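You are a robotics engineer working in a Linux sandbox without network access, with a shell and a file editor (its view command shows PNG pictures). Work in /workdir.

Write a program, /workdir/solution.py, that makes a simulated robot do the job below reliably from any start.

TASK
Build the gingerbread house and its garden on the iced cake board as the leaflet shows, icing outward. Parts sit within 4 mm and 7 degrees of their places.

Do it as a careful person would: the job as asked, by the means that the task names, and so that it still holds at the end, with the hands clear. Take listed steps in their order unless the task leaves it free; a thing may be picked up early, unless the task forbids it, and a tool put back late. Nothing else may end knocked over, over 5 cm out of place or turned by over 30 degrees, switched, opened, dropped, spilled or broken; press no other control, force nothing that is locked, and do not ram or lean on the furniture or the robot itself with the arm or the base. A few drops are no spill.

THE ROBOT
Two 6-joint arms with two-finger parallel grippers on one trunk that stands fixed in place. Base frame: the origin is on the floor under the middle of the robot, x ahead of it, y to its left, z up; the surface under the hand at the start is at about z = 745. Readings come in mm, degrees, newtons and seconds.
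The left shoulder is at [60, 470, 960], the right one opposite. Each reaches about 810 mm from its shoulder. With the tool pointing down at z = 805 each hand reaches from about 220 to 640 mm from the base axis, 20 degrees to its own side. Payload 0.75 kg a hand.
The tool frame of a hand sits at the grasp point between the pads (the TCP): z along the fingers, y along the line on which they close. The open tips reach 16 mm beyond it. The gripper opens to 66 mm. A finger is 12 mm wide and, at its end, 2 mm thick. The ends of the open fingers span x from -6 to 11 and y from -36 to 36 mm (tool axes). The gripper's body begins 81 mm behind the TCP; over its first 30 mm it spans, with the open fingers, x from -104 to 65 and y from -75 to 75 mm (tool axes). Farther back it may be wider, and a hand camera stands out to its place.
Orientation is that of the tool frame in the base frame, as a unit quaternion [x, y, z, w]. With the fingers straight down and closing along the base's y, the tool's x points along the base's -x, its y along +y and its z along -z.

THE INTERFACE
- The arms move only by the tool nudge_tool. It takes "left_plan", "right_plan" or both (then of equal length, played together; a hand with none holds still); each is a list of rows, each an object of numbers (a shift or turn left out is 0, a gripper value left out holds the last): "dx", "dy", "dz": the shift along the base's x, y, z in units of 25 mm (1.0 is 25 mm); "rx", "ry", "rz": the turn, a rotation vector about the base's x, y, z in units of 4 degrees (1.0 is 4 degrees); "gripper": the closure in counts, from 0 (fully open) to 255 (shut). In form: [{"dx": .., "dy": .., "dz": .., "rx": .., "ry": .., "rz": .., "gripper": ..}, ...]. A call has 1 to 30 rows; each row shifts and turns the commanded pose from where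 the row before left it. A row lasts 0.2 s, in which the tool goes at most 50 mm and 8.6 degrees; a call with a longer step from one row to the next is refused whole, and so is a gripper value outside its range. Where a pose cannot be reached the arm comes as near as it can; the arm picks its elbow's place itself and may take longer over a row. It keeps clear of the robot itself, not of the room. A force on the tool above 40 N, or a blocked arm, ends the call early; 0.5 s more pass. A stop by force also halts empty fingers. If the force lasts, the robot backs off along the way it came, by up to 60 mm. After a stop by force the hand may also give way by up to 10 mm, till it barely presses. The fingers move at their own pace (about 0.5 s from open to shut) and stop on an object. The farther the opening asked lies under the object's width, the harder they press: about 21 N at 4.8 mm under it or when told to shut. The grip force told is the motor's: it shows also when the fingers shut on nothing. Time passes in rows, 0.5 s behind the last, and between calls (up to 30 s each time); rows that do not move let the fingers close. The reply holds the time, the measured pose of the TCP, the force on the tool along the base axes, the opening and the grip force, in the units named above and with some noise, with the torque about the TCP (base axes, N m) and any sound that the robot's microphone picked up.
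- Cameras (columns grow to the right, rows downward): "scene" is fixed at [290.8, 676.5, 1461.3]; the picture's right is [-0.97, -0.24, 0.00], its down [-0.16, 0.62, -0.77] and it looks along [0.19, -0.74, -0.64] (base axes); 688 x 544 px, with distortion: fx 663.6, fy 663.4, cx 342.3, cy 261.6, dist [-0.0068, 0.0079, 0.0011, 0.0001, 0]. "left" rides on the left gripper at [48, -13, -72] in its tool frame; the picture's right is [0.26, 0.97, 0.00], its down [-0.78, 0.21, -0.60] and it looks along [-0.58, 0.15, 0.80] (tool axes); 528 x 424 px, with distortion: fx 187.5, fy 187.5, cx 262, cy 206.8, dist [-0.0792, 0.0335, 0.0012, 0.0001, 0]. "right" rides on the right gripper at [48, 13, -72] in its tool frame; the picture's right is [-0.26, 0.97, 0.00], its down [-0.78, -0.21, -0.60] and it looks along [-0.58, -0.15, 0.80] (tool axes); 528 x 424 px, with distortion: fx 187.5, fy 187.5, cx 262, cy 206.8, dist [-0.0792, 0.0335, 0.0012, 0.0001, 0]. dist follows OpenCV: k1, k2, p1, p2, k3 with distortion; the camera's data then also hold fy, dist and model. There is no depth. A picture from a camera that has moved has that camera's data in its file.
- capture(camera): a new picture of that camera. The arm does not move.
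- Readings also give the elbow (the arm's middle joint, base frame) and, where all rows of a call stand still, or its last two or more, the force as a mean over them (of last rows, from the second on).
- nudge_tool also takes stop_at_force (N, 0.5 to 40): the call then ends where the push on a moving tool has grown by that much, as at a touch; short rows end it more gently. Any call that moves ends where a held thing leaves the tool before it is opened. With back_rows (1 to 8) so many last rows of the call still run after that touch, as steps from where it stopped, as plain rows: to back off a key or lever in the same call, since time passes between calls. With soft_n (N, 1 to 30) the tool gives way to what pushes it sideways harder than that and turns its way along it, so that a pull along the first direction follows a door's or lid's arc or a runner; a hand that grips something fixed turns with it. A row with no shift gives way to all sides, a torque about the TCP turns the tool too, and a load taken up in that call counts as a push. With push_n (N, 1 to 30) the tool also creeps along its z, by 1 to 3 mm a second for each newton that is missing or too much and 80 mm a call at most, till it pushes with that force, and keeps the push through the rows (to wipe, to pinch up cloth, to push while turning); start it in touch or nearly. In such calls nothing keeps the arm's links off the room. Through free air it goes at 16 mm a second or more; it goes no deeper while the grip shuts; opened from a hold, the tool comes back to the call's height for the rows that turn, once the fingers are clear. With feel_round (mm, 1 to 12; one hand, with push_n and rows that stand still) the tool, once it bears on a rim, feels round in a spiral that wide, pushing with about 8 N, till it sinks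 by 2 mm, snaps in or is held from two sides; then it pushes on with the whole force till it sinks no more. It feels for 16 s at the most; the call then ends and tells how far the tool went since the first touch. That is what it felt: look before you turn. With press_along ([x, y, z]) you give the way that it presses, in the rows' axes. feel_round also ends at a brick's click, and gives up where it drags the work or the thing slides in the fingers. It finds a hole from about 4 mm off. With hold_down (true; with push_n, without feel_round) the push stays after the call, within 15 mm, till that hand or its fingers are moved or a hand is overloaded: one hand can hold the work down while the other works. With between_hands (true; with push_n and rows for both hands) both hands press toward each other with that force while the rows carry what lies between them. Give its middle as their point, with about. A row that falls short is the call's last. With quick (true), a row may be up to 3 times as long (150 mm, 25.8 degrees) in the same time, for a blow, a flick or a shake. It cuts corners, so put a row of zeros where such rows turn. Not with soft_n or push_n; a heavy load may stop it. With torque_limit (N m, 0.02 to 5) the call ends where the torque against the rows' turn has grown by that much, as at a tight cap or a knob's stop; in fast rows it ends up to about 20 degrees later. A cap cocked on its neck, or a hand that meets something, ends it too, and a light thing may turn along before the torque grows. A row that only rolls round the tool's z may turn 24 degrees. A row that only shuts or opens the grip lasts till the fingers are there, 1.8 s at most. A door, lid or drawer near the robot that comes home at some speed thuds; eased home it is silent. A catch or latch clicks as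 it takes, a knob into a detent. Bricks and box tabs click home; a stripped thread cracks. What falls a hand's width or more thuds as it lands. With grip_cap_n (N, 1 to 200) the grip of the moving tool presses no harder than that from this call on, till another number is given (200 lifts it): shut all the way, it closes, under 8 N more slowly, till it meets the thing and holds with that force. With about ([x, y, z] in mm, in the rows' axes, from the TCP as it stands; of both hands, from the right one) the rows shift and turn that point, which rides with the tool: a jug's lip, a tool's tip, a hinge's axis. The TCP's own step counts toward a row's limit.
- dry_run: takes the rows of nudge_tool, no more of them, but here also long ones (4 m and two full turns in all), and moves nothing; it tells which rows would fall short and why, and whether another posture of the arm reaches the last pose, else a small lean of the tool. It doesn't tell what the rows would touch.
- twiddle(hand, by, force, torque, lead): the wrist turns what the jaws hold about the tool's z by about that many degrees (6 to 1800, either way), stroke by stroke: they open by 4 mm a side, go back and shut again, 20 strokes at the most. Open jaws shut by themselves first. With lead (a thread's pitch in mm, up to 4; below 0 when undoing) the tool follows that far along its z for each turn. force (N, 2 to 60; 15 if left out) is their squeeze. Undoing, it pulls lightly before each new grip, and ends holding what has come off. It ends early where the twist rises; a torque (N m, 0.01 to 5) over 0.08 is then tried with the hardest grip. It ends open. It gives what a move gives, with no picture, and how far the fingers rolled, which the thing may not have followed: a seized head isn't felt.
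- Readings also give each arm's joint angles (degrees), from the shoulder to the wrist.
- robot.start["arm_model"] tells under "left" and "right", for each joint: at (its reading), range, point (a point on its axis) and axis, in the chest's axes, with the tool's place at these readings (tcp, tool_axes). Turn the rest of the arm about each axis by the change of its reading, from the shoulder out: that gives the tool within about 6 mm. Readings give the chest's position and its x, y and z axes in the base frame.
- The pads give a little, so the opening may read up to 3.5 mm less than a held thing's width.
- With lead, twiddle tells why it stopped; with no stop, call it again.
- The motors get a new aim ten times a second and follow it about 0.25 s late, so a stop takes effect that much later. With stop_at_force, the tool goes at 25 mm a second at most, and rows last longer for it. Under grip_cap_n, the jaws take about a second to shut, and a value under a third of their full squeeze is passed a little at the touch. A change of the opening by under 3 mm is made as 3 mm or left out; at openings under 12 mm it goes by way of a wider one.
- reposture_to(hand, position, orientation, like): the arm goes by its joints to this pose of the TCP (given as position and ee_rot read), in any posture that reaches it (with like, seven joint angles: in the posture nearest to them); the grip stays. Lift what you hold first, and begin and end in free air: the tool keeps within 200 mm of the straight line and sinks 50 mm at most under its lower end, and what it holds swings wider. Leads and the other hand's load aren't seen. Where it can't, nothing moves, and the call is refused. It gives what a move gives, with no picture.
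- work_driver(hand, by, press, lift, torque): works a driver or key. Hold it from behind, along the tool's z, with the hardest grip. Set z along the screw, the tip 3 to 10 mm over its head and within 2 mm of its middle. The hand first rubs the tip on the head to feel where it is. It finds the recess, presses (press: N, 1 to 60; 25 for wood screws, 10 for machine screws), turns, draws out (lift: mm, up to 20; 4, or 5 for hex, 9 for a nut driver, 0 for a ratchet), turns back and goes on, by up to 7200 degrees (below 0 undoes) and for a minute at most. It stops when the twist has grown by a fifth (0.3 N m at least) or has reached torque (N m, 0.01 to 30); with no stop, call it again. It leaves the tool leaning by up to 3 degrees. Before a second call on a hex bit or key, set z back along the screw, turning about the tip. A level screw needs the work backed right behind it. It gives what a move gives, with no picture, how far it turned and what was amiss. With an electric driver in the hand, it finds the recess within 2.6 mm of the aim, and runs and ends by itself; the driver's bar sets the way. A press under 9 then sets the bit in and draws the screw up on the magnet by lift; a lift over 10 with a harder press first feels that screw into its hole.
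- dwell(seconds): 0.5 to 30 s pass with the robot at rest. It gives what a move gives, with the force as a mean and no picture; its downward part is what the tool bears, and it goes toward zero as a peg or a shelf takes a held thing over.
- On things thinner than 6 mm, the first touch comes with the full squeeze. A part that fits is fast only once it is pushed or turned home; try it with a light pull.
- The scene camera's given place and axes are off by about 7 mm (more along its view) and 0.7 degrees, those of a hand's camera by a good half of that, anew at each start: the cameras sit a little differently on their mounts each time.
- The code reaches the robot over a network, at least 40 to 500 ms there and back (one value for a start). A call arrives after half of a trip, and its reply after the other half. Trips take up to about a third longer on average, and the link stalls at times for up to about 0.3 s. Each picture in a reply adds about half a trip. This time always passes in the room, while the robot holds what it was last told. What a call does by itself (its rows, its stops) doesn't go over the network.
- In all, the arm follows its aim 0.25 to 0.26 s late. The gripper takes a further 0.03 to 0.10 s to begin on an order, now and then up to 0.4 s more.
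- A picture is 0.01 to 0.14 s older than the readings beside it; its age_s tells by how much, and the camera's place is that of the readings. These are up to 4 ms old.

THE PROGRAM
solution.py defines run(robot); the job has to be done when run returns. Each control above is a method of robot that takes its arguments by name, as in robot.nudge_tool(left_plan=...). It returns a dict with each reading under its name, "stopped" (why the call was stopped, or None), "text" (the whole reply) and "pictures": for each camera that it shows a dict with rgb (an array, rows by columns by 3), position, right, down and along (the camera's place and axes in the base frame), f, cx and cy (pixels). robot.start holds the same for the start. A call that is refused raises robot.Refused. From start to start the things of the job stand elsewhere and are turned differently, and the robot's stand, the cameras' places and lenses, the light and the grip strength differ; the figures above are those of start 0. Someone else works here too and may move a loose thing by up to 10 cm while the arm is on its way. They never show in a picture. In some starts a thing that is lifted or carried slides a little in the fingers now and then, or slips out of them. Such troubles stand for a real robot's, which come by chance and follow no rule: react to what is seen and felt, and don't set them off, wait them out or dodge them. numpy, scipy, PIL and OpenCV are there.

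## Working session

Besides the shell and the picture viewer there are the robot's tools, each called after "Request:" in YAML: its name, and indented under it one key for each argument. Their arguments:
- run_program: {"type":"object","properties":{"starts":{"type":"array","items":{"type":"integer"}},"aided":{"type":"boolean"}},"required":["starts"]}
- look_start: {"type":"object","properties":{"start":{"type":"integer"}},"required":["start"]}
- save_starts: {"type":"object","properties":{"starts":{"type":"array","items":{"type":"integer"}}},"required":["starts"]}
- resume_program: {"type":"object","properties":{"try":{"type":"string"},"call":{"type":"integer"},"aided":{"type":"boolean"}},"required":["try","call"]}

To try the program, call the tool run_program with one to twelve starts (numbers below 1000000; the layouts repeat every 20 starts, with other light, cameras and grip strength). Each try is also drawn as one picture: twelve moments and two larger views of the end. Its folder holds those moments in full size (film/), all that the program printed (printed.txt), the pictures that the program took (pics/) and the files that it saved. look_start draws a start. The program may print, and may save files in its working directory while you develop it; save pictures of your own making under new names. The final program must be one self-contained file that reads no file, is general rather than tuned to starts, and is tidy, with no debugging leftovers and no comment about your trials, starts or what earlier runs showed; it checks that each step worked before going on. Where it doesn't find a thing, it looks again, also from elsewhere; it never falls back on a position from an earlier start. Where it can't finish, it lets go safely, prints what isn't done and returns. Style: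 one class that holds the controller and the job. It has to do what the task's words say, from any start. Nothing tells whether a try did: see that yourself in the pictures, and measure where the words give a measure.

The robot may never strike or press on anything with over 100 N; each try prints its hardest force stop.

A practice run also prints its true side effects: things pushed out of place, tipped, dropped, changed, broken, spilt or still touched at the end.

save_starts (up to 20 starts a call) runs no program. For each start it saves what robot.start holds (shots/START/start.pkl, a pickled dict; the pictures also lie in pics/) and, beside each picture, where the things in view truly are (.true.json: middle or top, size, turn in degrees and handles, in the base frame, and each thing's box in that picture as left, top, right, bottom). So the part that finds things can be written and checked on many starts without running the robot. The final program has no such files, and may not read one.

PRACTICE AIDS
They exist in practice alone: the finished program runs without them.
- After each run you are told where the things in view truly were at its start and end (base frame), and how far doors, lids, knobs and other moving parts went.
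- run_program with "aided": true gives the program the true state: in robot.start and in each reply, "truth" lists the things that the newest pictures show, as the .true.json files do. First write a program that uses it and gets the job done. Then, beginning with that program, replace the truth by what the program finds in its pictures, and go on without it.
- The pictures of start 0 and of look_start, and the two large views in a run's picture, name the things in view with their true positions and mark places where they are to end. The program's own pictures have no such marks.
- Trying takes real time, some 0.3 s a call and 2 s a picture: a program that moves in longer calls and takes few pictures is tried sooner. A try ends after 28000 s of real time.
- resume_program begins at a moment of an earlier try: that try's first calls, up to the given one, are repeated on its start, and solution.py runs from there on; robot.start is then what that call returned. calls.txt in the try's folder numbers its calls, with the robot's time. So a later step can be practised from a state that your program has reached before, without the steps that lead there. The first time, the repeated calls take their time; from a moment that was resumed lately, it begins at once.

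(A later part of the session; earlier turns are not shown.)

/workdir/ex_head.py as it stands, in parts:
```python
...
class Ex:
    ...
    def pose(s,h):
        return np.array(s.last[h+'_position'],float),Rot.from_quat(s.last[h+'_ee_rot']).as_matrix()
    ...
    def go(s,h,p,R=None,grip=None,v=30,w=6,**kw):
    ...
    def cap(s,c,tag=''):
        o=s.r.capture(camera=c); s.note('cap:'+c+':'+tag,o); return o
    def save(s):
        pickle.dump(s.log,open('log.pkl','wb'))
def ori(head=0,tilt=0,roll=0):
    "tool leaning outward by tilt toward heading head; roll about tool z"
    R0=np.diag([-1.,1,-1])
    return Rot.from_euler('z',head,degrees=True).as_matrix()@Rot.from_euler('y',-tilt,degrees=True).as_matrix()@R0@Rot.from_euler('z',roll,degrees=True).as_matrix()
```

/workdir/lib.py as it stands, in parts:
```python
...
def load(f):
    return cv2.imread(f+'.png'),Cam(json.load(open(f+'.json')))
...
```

View /workdir/v/a.png

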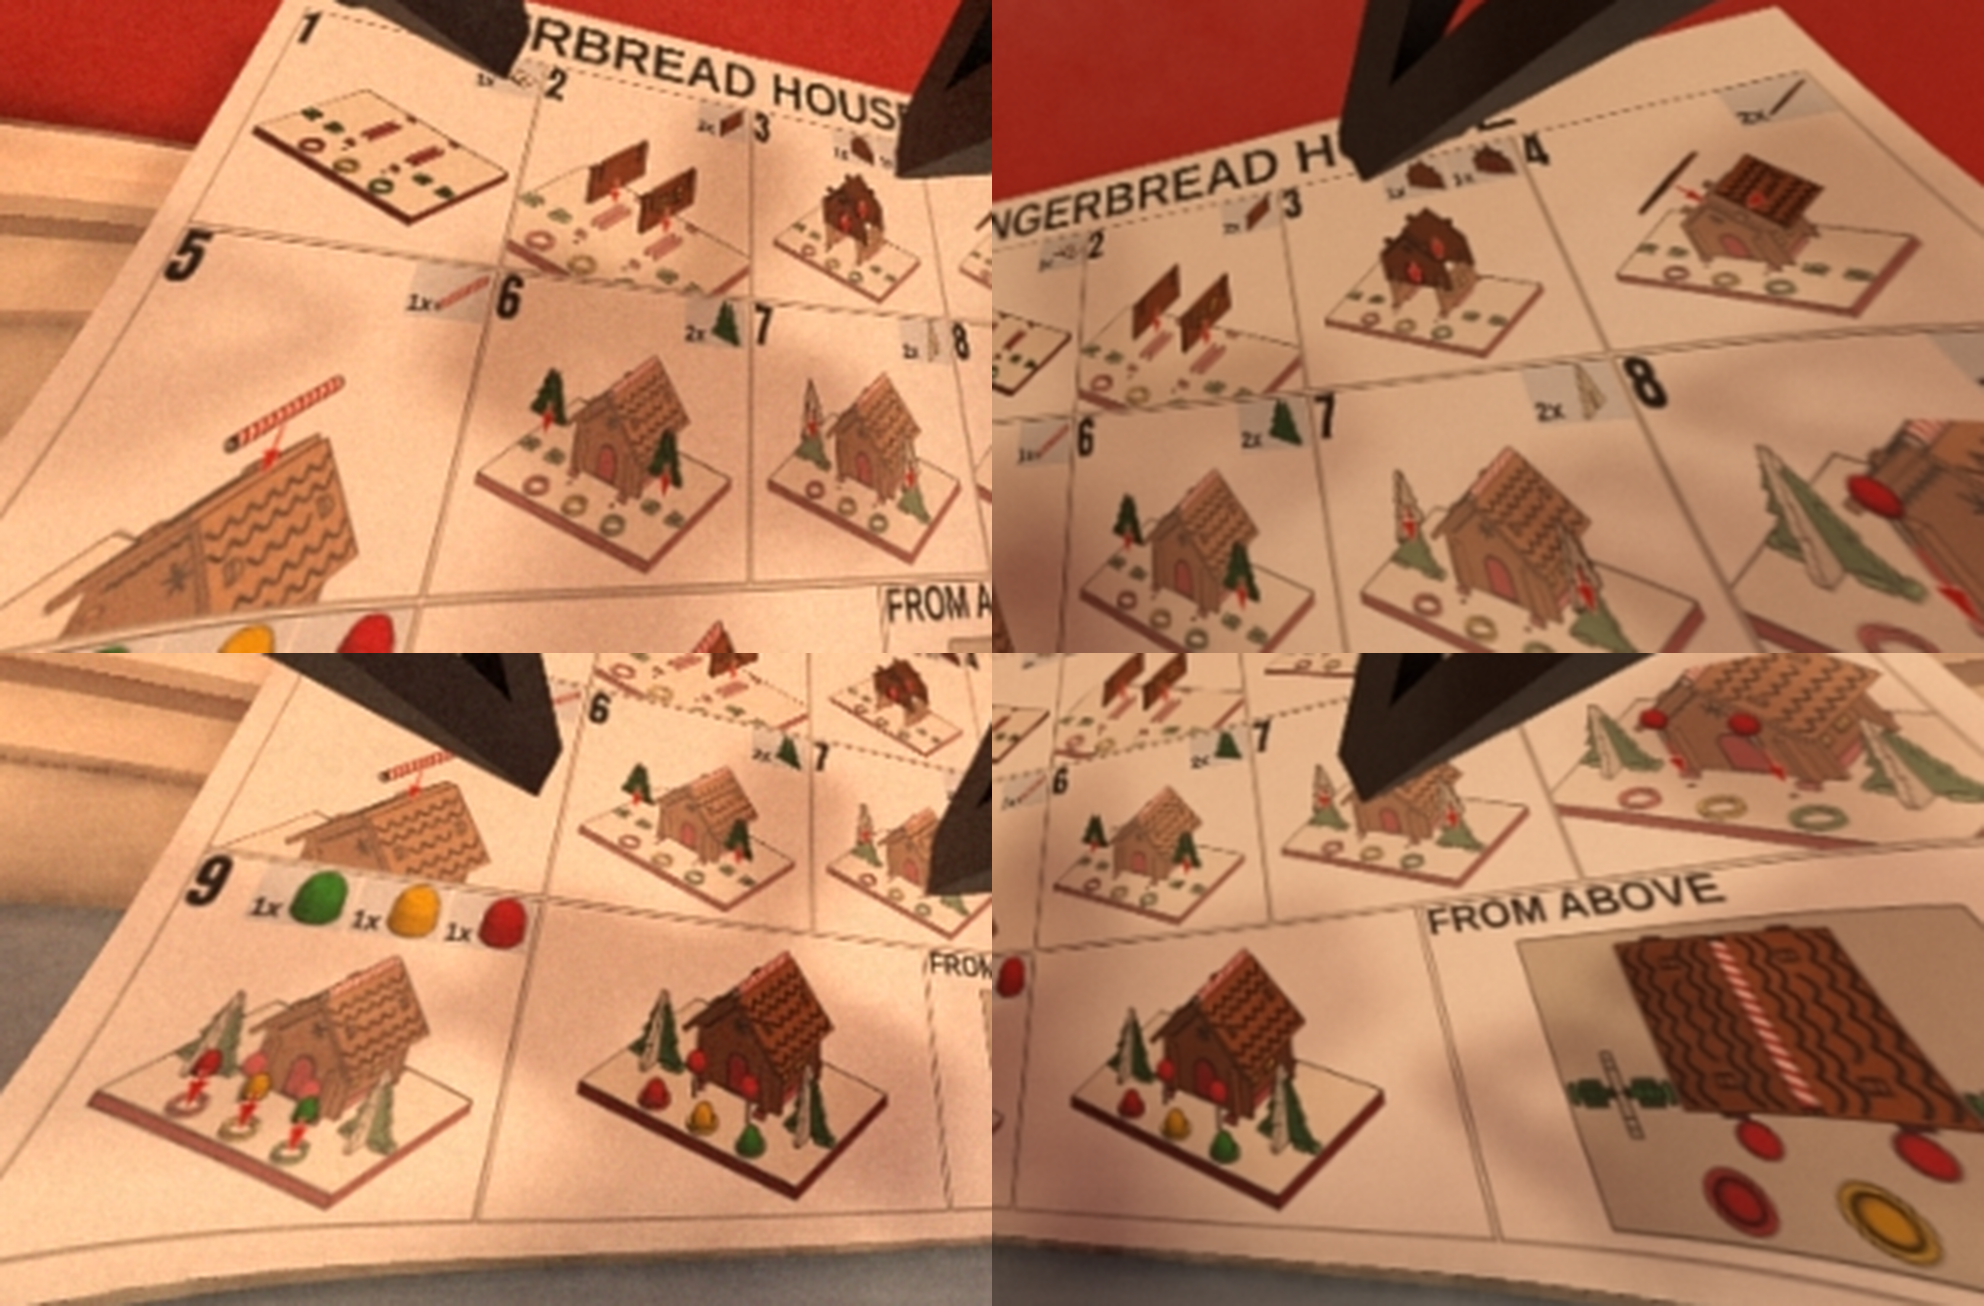

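```bash
cd /workdir; cat > kin.py <<'E'
import numpy as np
from scipy.spatial.transform import Rotation as Rot
def rx(a): c,s=np.cos(a),np.sin(a); return np.array([[1,0,0],[0,c,-s],[0,s,c]])
def ry(a): c,s=np.cos(a),np.sin(a); return np.array([[c,0,s],[0,1,0],[-s,0,c]])
def rz(a): c,s=np.cos(a),np.sin(a); return np.array([[c,-s,0],[s,c,0],[0,0,1]])
L1=np.hypot(300,60); A1=np.arctan2(60,300); L2=300.; L3=199.8
SH={'left':np.array([60,470,960.]),'right':np.array([60,-470,960.])}
SG={'left':np.array([-1,1,1,1,1,-1.]),'right':np.ones(6)}
def fk(h,q):
    "q: heading, shoulder, elbow, forearm roll, wrist pitch, tool roll (rad)"
    R=rz(q[0]); p=SH[h]+R@ry(q[1]+A1)@[0,0,L1]
    R=R@ry(q[1]+q[2]); p=p+R@[0,0,L2]
    R=R@rz(q[3])@ry(q[4])@rz(q[5])
    return p+R[:,2]*L3,R
def ik(h,p,R,flip=False):
    w=p-R[:,2]*L3-SH[h]; q0=np.arctan2(w[1],w[0]); r=np.hypot(w[0],w[1]); d=np.linalg.norm(w)
    c=(d*d-L1*L1-L2*L2)/(2*L1*L2)
    if abs(c)>1: return None
    e=np.arccos(c); a=np.arctan2(r,w[2])-np.arctan2(L2*np.sin(e),L1+L2*np.cos(e))
    q1=a-A1; q2=e+A1
    M=(rz(q0)@ry(q1+q2)).T@R
    s=-1 if flip else 1
    return np.array([q0,q1,q2,np.arctan2(s*M[1,2],s*M[0,2]),s*np.arccos(np.clip(M[2,2],-1,1)),np.arctan2(s*M[2,1],-s*M[2,0])])
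E
python3 - <<'E'
from kin import *
import pickle
np.set_printoptions(precision=2,suppress=True,linewidth=150)
L=pickle.load(open('runs/003_start0/log.pkl','rb'))
for t,o in L:
    if t=='go':
        for h in SH:
            q=ik(h,np.array(o[h+'_position']),Rot.from_quat(o[h+'_ee_rot']).as_matrix())
            print(h,np.degrees(q),np.degrees(q)-np.delete(o[h+'_joint angles'],2)*SG[h])
print(L[0][1].keys()); print([ (x['name'],x['centre'],x['size'],x['yaw']) for x in L[-1][1]['truth']] if isinstance(L[-1][1]['truth'],list) else L[-1][1]['truth'])
E
```

```text
left [-53.7   25.36  64.53  -0.03  90.84 -53.58] [ 0.   -0.14  0.23 -0.13 -0.16  0.02]
right [ 3.79 -2.04 99.32 -0.03 83.99  3.68] [ 0.09 -0.04  0.12 -0.03 -0.11  0.08]
left [-36.24  25.32  65.3    4.09  50.28  -7.33] [ 0.06 -0.08  0.1   8.19 -0.02 -0.03]
right [ 3.66 -2.12 99.31 -0.04 84.07  3.55] [ 0.06 -0.12  0.11 -0.04 -0.03  0.05]
left [-34.73  43.76  52.91  32.96  30.18 -39.59] [-0.03 -0.04  0.01 65.76  0.08 -0.19]
right [ 3.63 -2.16 99.34 -0.04 84.08  3.52] [ 0.03 -0.06  0.04 -0.04 -0.02  0.02]
left [-36.31  64.05  17.06  16.14  35.93 -18.07] [-0.01 -0.55  1.06 31.94 -0.57 -0.37]
right [ 3.59 -2.19 99.33 -0.04 84.12  3.48] [ 0.09 -0.09  0.03 -0.04  0.02  0.08]
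left [-34.88  51.84  58.5   40.48  24.05 -49.44] [ 0.02 -0.06  0.1  80.48 -0.05 -0.44]
right [ 3.58 -2.28 99.42 -0.04 84.01  3.47] [ 0.08 -0.18  0.12 -0.04 -0.09  0.07]
left [-37.88  61.89  37.84  26.28  23.66 -30.9 ] [ 0.02 -0.11  0.14 52.68 -0.14  0.1 ]
right [ 3.55 -2.34 99.49 -0.04 84.    3.56] [ 0.05 -0.14  0.19 -0.04 -0.2   0.16]
left [-33.05  10.92  88.52  -0.22  81.1  -32.67] [-0.05 -0.18  0.22 -0.52 -0.2  -0.07]
right [ 3.54 -2.37 99.47 -0.04 84.05  3.54] [ 0.04 -0.17  0.17 -0.04 -0.15  0.14]
left [-32.93  10.81  88.63  -0.31  81.45 -32.65] [-0.03 -0.09  0.13 -0.61 -0.05 -0.05]
right [27.33 15.88 80.14  2.69 44.87 -3.42] [ 0.03 -0.12  0.14 -0.01 -0.03  0.18]
left [-32.92  10.76  88.71  -0.31  81.43 -32.64] [-0.02 -0.14  0.21 -0.61 -0.07 -0.04]
right [ 30.38  40.31  59.88 -31.58  25.16  37.14] [-0.02 -0.09  0.08 -0.08 -0.04  0.04]
left [-32.91  10.72  88.74  -0.31  81.43 -32.63] [-0.01 -0.18  0.14 -0.61 -0.07 -0.03]
right [ 34.05  52.43  40.63 -19.95  24.3   21.93] [-0.05 -0.17  0.43  0.05 -0.3   0.03]
left [-32.9   10.76  88.67  -0.31  81.47 -32.63] [-0.   -0.04  0.07 -0.61 -0.03 -0.03]
right [ 31.73  47.35  68.27 -47.13  18.51  55.28] [ 0.03 -0.05  0.07  0.07  0.01 -0.02]
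left [-32.9   10.73  88.67  -0.31  81.49 -32.62] [ 0.   -0.07  0.07 -0.61 -0.01 -0.02]
right [ 35.11  53.77  54.62 -35.63  15.43  39.7 ] [ 0.01 -0.13  0.22 -0.23 -0.17  0.3 ]
left [-32.89  10.67  88.72  -0.31  81.51 -32.73] [ 0.01 -0.03  0.02 -0.61 -0.09 -0.13]
right [40.61 41.19 63.72  0.21 62.25  0.64] [ 0.01 -0.21  0.22  0.01 -0.15 -0.06]
left [-32.89  10.67  88.7   -0.31  81.53 -32.73] [ 0.01 -0.03  0.   -0.71 -0.07 -0.03]
right [40.68 43.26 68.33  0.14 53.13  0.74] [-0.02 -0.14  0.13  0.04  0.03  0.04]
dict_keys(['stopped', 'text', 'time_s', 'left_position', 'left_ee_rot', 'left_contact_force', 'left_wrist_torque', 'left_finger_gap', 'left_grasp_force', 'left_joint angles', 'left_elbow', 'right_position', 'right_ee_rot', 'right_contact_force', 'right_wrist_torque', 'right_finger_gap', 'right_grasp_force', 'right_joint angles', 'right_elbow', "right joints allow a turn about the tool's z of", 'chest position', 'chest axes', 'truth', 'pictures'])
[('iced cake board', [506.0, -51.0, 756.0], [310.0, 216.0, 22.0], -4.0), ('gingerbread wall', [429.0, 231.0, 782.0], [122.0, 7.0, 58.0], -78.0), ('door gable', [531.0, 252.0, 817.0], [128.0, 7.0, 128.0], -78.0), ('gingerbread roof panel', [632.0, 274.0, 803.0], [128.0, 100.0, 7.0], -78.0), ('gingerbread wall', [480.0, 242.0, 782.0], [122.0, 7.0, 58.0], -78.0), ('window gable', [582.0, 263.0, 817.0], [128.0, 7.0, 128.0], -78.0), ('gingerbread roof panel', [683.0, 285.0, 803.0], [128.0, 100.0, 7.0], -78.0), ('green tree cookie', [485.0, -318.0, 788.0], [60.0, 7.0, 70.0], -80.0), ('white tree cookie', [584.0, -300.0, 796.0], [60.0, 7.0, 86.0], -80.0), ('green tree cookie', [534.0, -309.0, 788.0], [60.0, 7.0, 70.0], -80.0), ('white tree cookie', [633.0, -292.0, 796.0], [60.0, 7.0, 86.0], -80.0), ('peppermint stick', [564.0, -395.0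, 768.0], [12.0, 12.0, 120.0], -90.0), ('yellow gumdrop', [314.0, -418.0, 756.0], [24.0, 24.0, 23.0], 123.0), ('short slotted holder', [559.0, -305.0, 753.0], [70.0, 186.0, 17.0], -80.0), ('long slotted holder', [556.0, 258.0, 758.0], [110.0, 296.0, 26.0], -78.0), ('candy board', [512.0, -420.0, 754.0], [90.0, 250.0, 19.0], -90.0)]
```

```bash
cd /workdir; sed -i 's/L3=199.8/L3=200./; s/np.array(\[-1,1,1,1,1,-1.\])/np.array([-1,1,1,-1,1,-1.])/' kin.py
cat kin.py ex_head.py > solution.py; cat >> solution.py <<'E'
def run(robot):
    e=Ex(robot); h='right'; D=[]
    e.go('left',[350,400,1020])
    e.go(h,[490,-100,960],ori(40,15))
    q=ik(h,*e.cmd[h])
    def mv(q,n,tag):
        p0,R0=e.cmd[h]; p,R=fk(h,q)
        rv=Rot.from_matrix(R@R0.T).as_rotvec(degrees=True)/n/4; d=(p-p0)/n/25
        row=dict(zip('dx dy dz rx ry rz'.split(),map(float,np.r_[d,rv])))
        o=robot.nudge_tool(right_plan=[row]*n); e.cmd[h]=(p,R); e.last=o
        D.append((tag,o['time_s'],q.copy(),ik(h,*e.pose(h)),np.delete(o[h+'_joint angles'],2),o[h+'_contact_force'],o[h+'_wrist_torque'],e.pose(h)[0]))
    for i in range(6): mv(q,1,'rest')
    for j in range(6):
        for s in (1,-1,-1,1):
            for k in range(6):
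                q[j]+=s*np.radians(0.6); mv(q,1,'j%d'%j)
        for k in range(3): mv(q,5,'rest')
    for s in (1,-1,-1,1):
        q+=s*np.radians(4); mv(q,4,'all')
        for k in range(4): mv(q,1,'rest')
        for k in range(3): mv(q,15,'rest')
    pickle.dump(D,open('D.pkl','wb'))
E
```

```text
(no output)
```

Request:
run_program:
  starts: [0]

```text
start 0: the program ran to its end; ended at 213 s after 202 calls; force stops 0; side effects: none; picture: runs/004_start0/film.png
truly, at the start (base frame, mm): iced cake board middle [506.0, -51.0, 756.0], turned -4.0 degrees; gingerbread wall middle [429.0, 231.0, 782.0], turned -78.0 degrees; door gable middle [531.0, 252.0, 817.0], turned -78.0 degrees; gingerbread roof panel middle [632.0, 274.0, 803.0], turned -78.0 degrees; gingerbread wall middle [480.0, 242.0, 782.0], turned -78.0 degrees; window gable middle [582.0, 263.0, 817.0], turned -78.0 degrees; gingerbread roof panel middle [683.0, 285.0, 803.0], turned -78.0 degrees; green tree cookie middle [485.0, -318.0, 788.0], turned -80.0 degrees; white tree cookie middle [584.0, -300.0, 796.0], turned -80.0 degrees; green tree cookie middle [534.0, -309.0, 788.0], turned -80.0 degrees; white tree cookie middle [633.0, -292.0, 796.0], turned -80.0 degrees; peppermint stick middle [564.0, -395.0, 768.0], turned -90.0 degrees; lollipop middle [364.0, -512.0, 753.0], turned -170.0 degrees; lollipop middle [420.0, -574.0, 753.0], turned 172.0 degrees; red gumdrop middle [350.0, -268.0, 756.0], turned 36.0 degrees; yellow gumdrop middle [314.0, -418.0, 756.0], turned 123.0 degrees
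truly, at the end (base frame, mm): iced cake board middle [506.0, -51.0, 756.0], turned -4.0 degrees; gingerbread wall middle [429.0, 231.0, 782.0], turned -78.0 degrees; door gable middle [531.0, 252.0, 817.0], turned -78.0 degrees; gingerbread roof panel middle [632.0, 274.0, 803.0], turned -78.0 degrees; gingerbread wall middle [480.0, 242.0, 782.0], turned -78.0 degrees; window gable middle [582.0, 263.0, 817.0], turned -78.0 degrees; gingerbread roof panel middle [683.0, 285.0, 803.0], turned -78.0 degrees; green tree cookie middle [485.0, -318.0, 788.0], turned -80.0 degrees; white tree cookie middle [584.0, -300.0, 796.0], turned -80.0 degrees; green tree cookie middle [534.0, -309.0, 788.0], turned -80.0 degrees; white tree cookie middle [633.0, -292.0, 796.0], turned -80.0 degrees; peppermint stick middle [564.0, -395.0, 768.0], turned -90.0 degrees; lollipop middle [364.0, -512.0, 753.0], turned -170.0 degrees; lollipop middle [420.0, -574.0, 753.0], turned 172.0 degrees; red gumdrop middle [350.0, -268.0, 756.0], turned 36.0 degrees; yellow gumdrop middle [314.0, -418.0, 756.0], turned 123.0 degrees
left t 2.8 cmd [ 350.  400. 1020.] err [ 2.2 -3.6  4.7] [-0.8  0.3  0. ] F [11.3, -3.5, 1.3] gap 65.9 None []
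right t 5.2 cmd [ 490. -100.  960.] err [-2.2 -5.4 -1.3] [ 0.3  0.5 -0.4] F [-16.0, -13.9, -4.5] gap 65.9 None []
```

```bash
cd /workdir; python3 -c "import matplotlib; print(matplotlib.__version__)"; pip list 2>/dev/null; which gcc g++ cc; ls runs
```

```text
002_start1
003_start0
004_start0Traceback (most recent call last):
  File "<string>", line 1, in <module>
    import matplotlib; print(matplotlib.__version__)
    ^^^^^^^^^^^^^^^^^
ModuleNotFoundError: No module named 'matplotlib'
which: no gcc in (/usr/local/sbin:/usr/local/bin:/usr/sbin:/usr/bin:/sbin:/bin)
which: no g++ in (/usr/local/sbin:/usr/local/bin:/usr/sbin:/usr/bin:/sbin:/bin)
which: no cc in (/usr/local/sbin:/usr/local/bin:/usr/sbin:/usr/bin:/sbin:/bin)
```

```bash
cd /workdir; python3 - <<'E'
from kin import *
import pickle
np.set_printoptions(precision=2,suppress=True,linewidth=170)
D=pickle.load(open('runs/004_start0/D.pkl','rb'))
print(np.degrees(D[0][2]))
for j in range(6):
    print('j',j)
    r=[d for d in D if d[0]=='j%d'%j]
    print(np.array([np.degrees(d[2][j]-D[0][2][j]) for d in r]))
    print(np.array([d[4][j]-np.degrees(d[2][j]) for d in r]))
for d in D[:6]+D[-32:]:
    print(d[0],d[1],d[4]-np.degrees(d[2]),(d[7]-fk('right',d[2])[0]),d[5],d[6])
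E
```

```text
[40.78 33.71 60.7  -0.21 70.59  0.83]
j 0
[ 0.6  1.2  1.8  2.4  3.   3.6  3.   2.4  1.8  1.2  0.6  0.  -0.6 -1.2 -1.8 -2.4 -3.  -3.6 -3.  -2.4 -1.8 -1.2 -0.6  0. ]
[-0.38 -0.38 -0.28 -0.38 -0.48 -0.38  0.02  0.02  0.02 -0.08  0.02  0.02  0.12 -0.08 -0.08 -0.08  0.02  0.02 -0.38 -0.38 -0.38 -0.38 -0.38 -0.38]
j 1
[ 0.6  1.2  1.8  2.4  3.   3.6  3.   2.4  1.8  1.2  0.6  0.  -0.6 -1.2 -1.8 -2.4 -3.  -3.6 -3.  -2.4 -1.8 -1.2 -0.6  0. ]
[-0.31 -0.31 -0.51 -0.61 -0.41 -0.31  0.29  0.89  1.49  2.09  2.49  2.19  2.49  2.59  2.29  2.59  2.39  2.39  1.79  1.09  0.49 -0.11 -0.31 -0.11]
j 2
[ 0.6  1.2  1.8  2.4  3.   3.6  3.   2.4  1.8  1.2  0.6  0.  -0.6 -1.2 -1.8 -2.4 -3.  -3.6 -3.  -2.4 -1.8 -1.2 -0.6  0. ]
[-0.2 -0.  -0.2 -0.4 -0.2 -0.2  0.5  0.7  0.8  1.3  1.   1.   0.5  0.6  1.2  1.   1.1  0.8  0.2 -0.1 -0.3 -0.3 -0.  -0.1]
j 3
[ 0.6  1.2  1.8  2.4  3.   3.6  3.   2.4  1.8  1.2  0.6  0.  -0.6 -1.2 -1.8 -2.4 -3.  -3.6 -3.  -2.4 -1.8 -1.2 -0.6  0. ]
[0.41 0.41 0.11 0.41 0.41 0.41 0.71 0.71 0.91 0.71 0.51 0.61 0.61 0.71 0.81 0.81 0.91 0.81 0.41 0.21 0.41 0.21 0.21 0.21]
j 4
[ 0.6  1.2  1.8  2.4  3.   3.6  3.   2.4  1.8  1.2  0.6  0.  -0.6 -1.2 -1.8 -2.4 -3.  -3.6 -3.  -2.4 -1.8 -1.2 -0.6  0. ]
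[-0.39 -0.39 -0.99 -0.69 -0.69 -0.69  0.01  0.11  0.11 -0.19 -0.19 -0.49  0.01  0.21  0.21  0.01  0.01  0.01 -0.49 -0.99 -0.89 -1.09 -0.79 -0.89]
j 5
[ 0.6  1.2  1.8  2.4  3.   3.6  3.   2.4  1.8  1.2  0.6 -0.  -0.6 -1.2 -1.8 -2.4 -3.  -3.6 -3.  -2.4 -1.8 -1.2 -0.6 -0. ]
[-0.63 -1.03 -0.83 -0.63 -0.93 -0.63 -0.03 -0.03 -0.13  0.07 -0.13  0.17 -0.13  0.07 -0.13  0.07 -0.23  0.17 -0.43 -0.83 -0.53 -0.83 -0.43 -0.63]
rest 6.0 [-0.38 -0.61  1.3   0.61 -0.59 -0.33] [-1.1 -3.9 -1.5] [-16.9, -14.7, -4.0] [0.15, -0.22, -0.06]
rest 6.7 [-0.38 -0.51  1.3   0.61 -0.59 -0.33] [-1.  -3.7 -1.3] [-15.1, -14.6, -4.5] [0.13, -0.21, -0.03]
rest 7.5 [-0.38 -0.51  1.2   0.61 -0.59 -0.33] [-1.  -3.6 -1.2] [-14.0, -13.2, -4.3] [0.11, -0.21, 0.01]
rest 8.3 [-0.38 -0.51  1.2   0.61 -0.59 -0.33] [-0.9 -3.4 -1.1] [-13.8, -11.8, -3.8] [0.15, -0.25, -0.04]
rest 9.1 [-0.38 -0.51  1.2   0.61 -0.59 -0.33] [-0.9 -3.3 -1.1] [-13.1, -12.1, -3.0] [0.14, -0.22, -0.02]
rest 9.9 [-0.38 -0.51  1.1   0.61 -0.59 -0.33] [-0.9 -3.2 -1. ] [-13.2, -10.8, -3.1] [0.18, -0.2, -0.01]
all 153.6 [-0.28 -0.31  0.1  -0.09 -0.89 -0.33] [ 3.68 -0.25  2.76] [2.6, 2.7, 3.3] [0.14, -0.26, 0.03]
rest 154.4 [-0.28 -0.21  0.1   0.01 -0.79 -0.33] [ 3.48 -0.35  1.86] [1.2, 0.9, 4.6] [0.13, -0.27, 0.03]
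rest 155.2 [-0.28 -0.21  0.2   0.01 -0.79 -0.33] [ 3.28 -0.35  1.56] [0.5, 0.7, 3.5] [0.15, -0.28, 0.02]
rest 155.9 [-0.28 -0.21  0.2   0.01 -0.79 -0.33] [ 2.88 -0.15  1.16] [0.5, 0.3, 3.0] [0.14, -0.24, 0.03]
rest 156.7 [-0.18 -0.11  0.2   0.01 -0.79 -0.33] [ 2.78 -0.25  0.86] [0.1, -0.5, 4.0] [0.1, -0.22, 0.05]
rest 160.3 [-0.18 -0.11  0.3   0.01 -0.79 -0.33] [ 1.98 -0.55 -0.14] [-1.1, -1.2, 1.7] [0.1, -0.22, 0.02]
rest 163.9 [-0.18 -0.01  0.4   0.01 -0.69 -0.33] [ 1.58 -0.75 -1.14] [-0.9, -1.9, 2.2] [0.05, -0.18, 0.06]
rest 167.5 [-0.18 -0.01  0.4   0.01 -0.69 -0.33] [ 1.18 -0.95 -1.94] [-1.8, -2.5, 1.7] [0.07, -0.15, 0.03]
all 168.9 [-0.18  2.29  1.1   0.81 -0.29 -0.23] [ -3.6  -2.6 -28.8] [0.4, -0.5, -7.5] [-0.06, 0.21, -0.05]
rest 169.6 [-0.28  2.29  1.    0.81 -0.29 -0.23] [ -3.1  -2.2 -27.7] [-1.1, -0.5, -6.1] [-0.05, 0.17, -0.01]
rest 170.4 [-0.28  2.29  0.9   0.81 -0.29 -0.23] [ -2.9  -2.1 -27.2] [0.3, 0.5, -6.2] [-0.02, 0.22, -0.05]
rest 171.2 [-0.28  2.19  0.9   0.81 -0.29 -0.23] [ -2.7  -2.1 -26.5] [0.6, 1.4, -6.0] [-0.03, 0.19, -0.02]
rest 172.0 [-0.28  2.19  0.9   0.81 -0.29 -0.23] [ -2.6  -2.  -26.1] [1.4, 1.3, -5.0] [-0.04, 0.14, -0.03]
rest 175.6 [-0.28  2.09  0.7   0.81 -0.29 -0.23] [ -1.8  -1.7 -24.2] [3.1, 4.0, -3.3] [-0.03, 0.17, -0.05]
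rest 179.2 [-0.28  1.99  0.6   0.81 -0.39 -0.23] [ -1.4  -1.7 -22.5] [5.9, 4.6, -2.7] [-0.01, 0.11, -0.04]
rest 182.8 [-0.28  1.89  0.6   0.71 -0.39 -0.23] [ -1.   -1.4 -21.4] [4.5, 4.6, -2.2] [0.0, 0.13, -0.01]
all 184.1 [ 0.02  2.89  0.1   0.71  0.11 -0.43] [ -0.59   3.65 -31.  ] [0.6, 1.1, -7.2] [-0.08, 0.32, -0.07]
rest 184.9 [ 0.02  2.89 -0.    0.71  0.11 -0.53] [  0.21   3.45 -29.5 ] [4.8, 4.5, -4.3] [-0.12, 0.36, -0.05]
rest 185.7 [ 0.02  2.89 -0.    0.71  0.11 -0.53] [  0.41   3.45 -29.  ] [6.3, 4.6, -2.9] [-0.1, 0.27, -0.08]
rest 186.5 [ 0.02  2.79 -0.1   0.71  0.01 -0.53] [  0.61   3.55 -28.5 ] [5.9, 5.9, -3.8] [-0.11, 0.28, -0.02]
rest 187.3 [ 0.02  2.79 -0.1   0.71  0.01 -0.53] [  0.71   3.45 -28.  ] [6.1, 5.0, -3.6] [-0.07, 0.29, -0.02]
rest 190.9 [-0.08  2.69 -0.2   0.71  0.01 -0.53] [  0.91   3.05 -26.  ] [8.2, 6.1, -2.0] [-0.07, 0.2, -0.05]
rest 194.4 [-0.08  2.59 -0.2   0.71  0.01 -0.53] [  1.31   3.25 -24.5 ] [7.8, 6.7, -1.6] [-0.05, 0.21, -0.03]
rest 198.0 [-0.08  2.39 -0.3   0.71 -0.09 -0.53] [  1.51   2.85 -23.  ] [7.6, 6.5, -1.3] [-0.05, 0.12, -0.02]
all 199.4 [-0.28 -0.31 -0.2   0.21 -0.29 -0.43] [ 2.5 -0.9  4.6] [2.6, 1.2, 5.0] [0.11, -0.29, 0.07]
rest 200.2 [-0.28 -0.21 -0.1   0.21 -0.29 -0.33] [ 2.3 -0.8  3.8] [3.3, 1.5, 5.0] [0.12, -0.27, 0.06]
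rest 201.0 [-0.28 -0.21 -0.1   0.21 -0.29 -0.33] [ 2.1 -0.9  3.4] [2.5, 1.8, 4.2] [0.12, -0.26, 0.02]
rest 201.8 [-0.28 -0.21 -0.    0.21 -0.29 -0.33] [ 1.7 -0.9  3. ] [1.1, 0.3, 4.0] [0.08, -0.25, 0.02]
rest 202.5 [-0.28 -0.21 -0.    0.21 -0.29 -0.33] [ 1.6 -0.9  2.6] [1.7, 0.4, 3.9] [0.09, -0.24, 0.03]
rest 206.1 [-0.18 -0.11  0.1   0.21 -0.29 -0.33] [ 1.  -1.   1.4] [1.0, 0.7, 3.3] [-0.24, 0.08, 0.0]
rest 209.7 [-0.18 -0.11  0.3   0.31 -0.29 -0.33] [ 0.3 -1.   0. ] [5.4, 5.6, 4.8] [-0.26, 0.16, 0.02]
rest 213.3 [-0.18 -0.01  0.4   0.31 -0.39 -0.33] [-0.3 -1.1 -1.1] [3.1, 2.8, 3.9] [-0.2, 0.11, 0.05]
```

```bash
cd /workdir
cat kin.py ex_head.py > solution.py; cat >> solution.py <<'E'
import time
def run(robot):
    e=Ex(robot); T={}
    for t in robot.start['truth']: T.setdefault(t['name'],[]).append(t)
    b=np.array(T['iced cake board'][0]['centre']); t0=time.time()
    def at(h,p,tilt,roll,side=0):
        p=np.array(p,float); d=p-SH[h]; hd=np.degrees(np.arctan2(d[1],d[0]))
        R=ori(hd,tilt,roll); R=Rot.from_rotvec(np.radians(side)*np.array([np.cos(np.radians(hd)),np.sin(np.radians(hd)),0])).as_matrix()@R
        q=ik(h,p,R)
        if q is None: print('skip',p); return
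        t1=time.time(); e.go(h,p,R,v=40,w=8); t2=time.time(); e.cap(h); print('  real',round(t2-t1,2),round(time.time()-t2,2))
    e.go('left',[330,450,1020]); e.go('right',[330,-450,1020]); e.cap('scene')
    for h,sg in(('right',1),('left',-1)):
        u=(b-SH[h]); u[2]=0; u/=np.linalg.norm(u); v=np.array([-u[1],u[0],0])*sg; z=np.array([0,0,1.])
        at(h,b-u*120+z*260,0,0)
        at(h,b-u*100+z*160,-10,0)
        at(h,b-u*100+z*100,0,0)
        at(h,b-u*60+z*100+v*40,5,60*sg)
        at(h,b-u*60+z*100+v*60,5,100*sg)
        at(h,b-u*60+z*100-v*40,5,-60*sg)
        at(h,b-u*70+z*120-v*60,5,-100*sg,10)
        at(h,b-u*80+z*120,25,0)
        at(h,b+u*40+z*140,25,0)
        at(h,b+u*60+z*140,30,-150*sg)
        at(h,b-u*120+z*260,0,0)
        if h=='right':
            g=np.array(sorted(T['green tree cookie'],key=lambda t:t['centre'][0])[0]['centre'])
            w=np.array(sorted(T['white tree cookie'],key=lambda t:t['centre'][0])[0]['centre'])
            at(h,g+[-40,0,110],0,20); at(h,g+[-30,0,70],25,20); at(h,w+[-20,0,90],15,20)
            s=np.array(T['peppermint stick'][0]['centre']); at(h,s+[-20,0,130],0,0);at(h,s+[0,-20,80],0,0)
            l=np.array(T['lollipop'][0]['centre']); at(h,l+[-20,0,120],0,0); at(h,l+[-20,0,50],0,0)
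            e.go('right',[330,-450,1020],ori())
        else:
            W=sorted(T['gingerbread wall'],key=lambda t:t['centre'][0]); g=np.array(W[0]['centre']); yaw=W[0]['yaw']+90
            n=np.array([np.cos(np.radians(yaw)),np.sin(np.radians(yaw)),0])
            for k,(a,zz,tl) in enumerate([(-20,920,0),(-20,850,10),(-20,820,35),(60,870,25),(60,910,0),(120,930,10),(170,930,10),(220,930,10)]):
                p=g+n*a; p[2]=zz
                if k==4: e.go(h,e.cmd[h][0]+[0,0,40])
                e.go(h,p,ori(yaw,tl)); e.cap(h)
    print(time.time()-t0)
    e.save()
E
```

```text
(no output)
```

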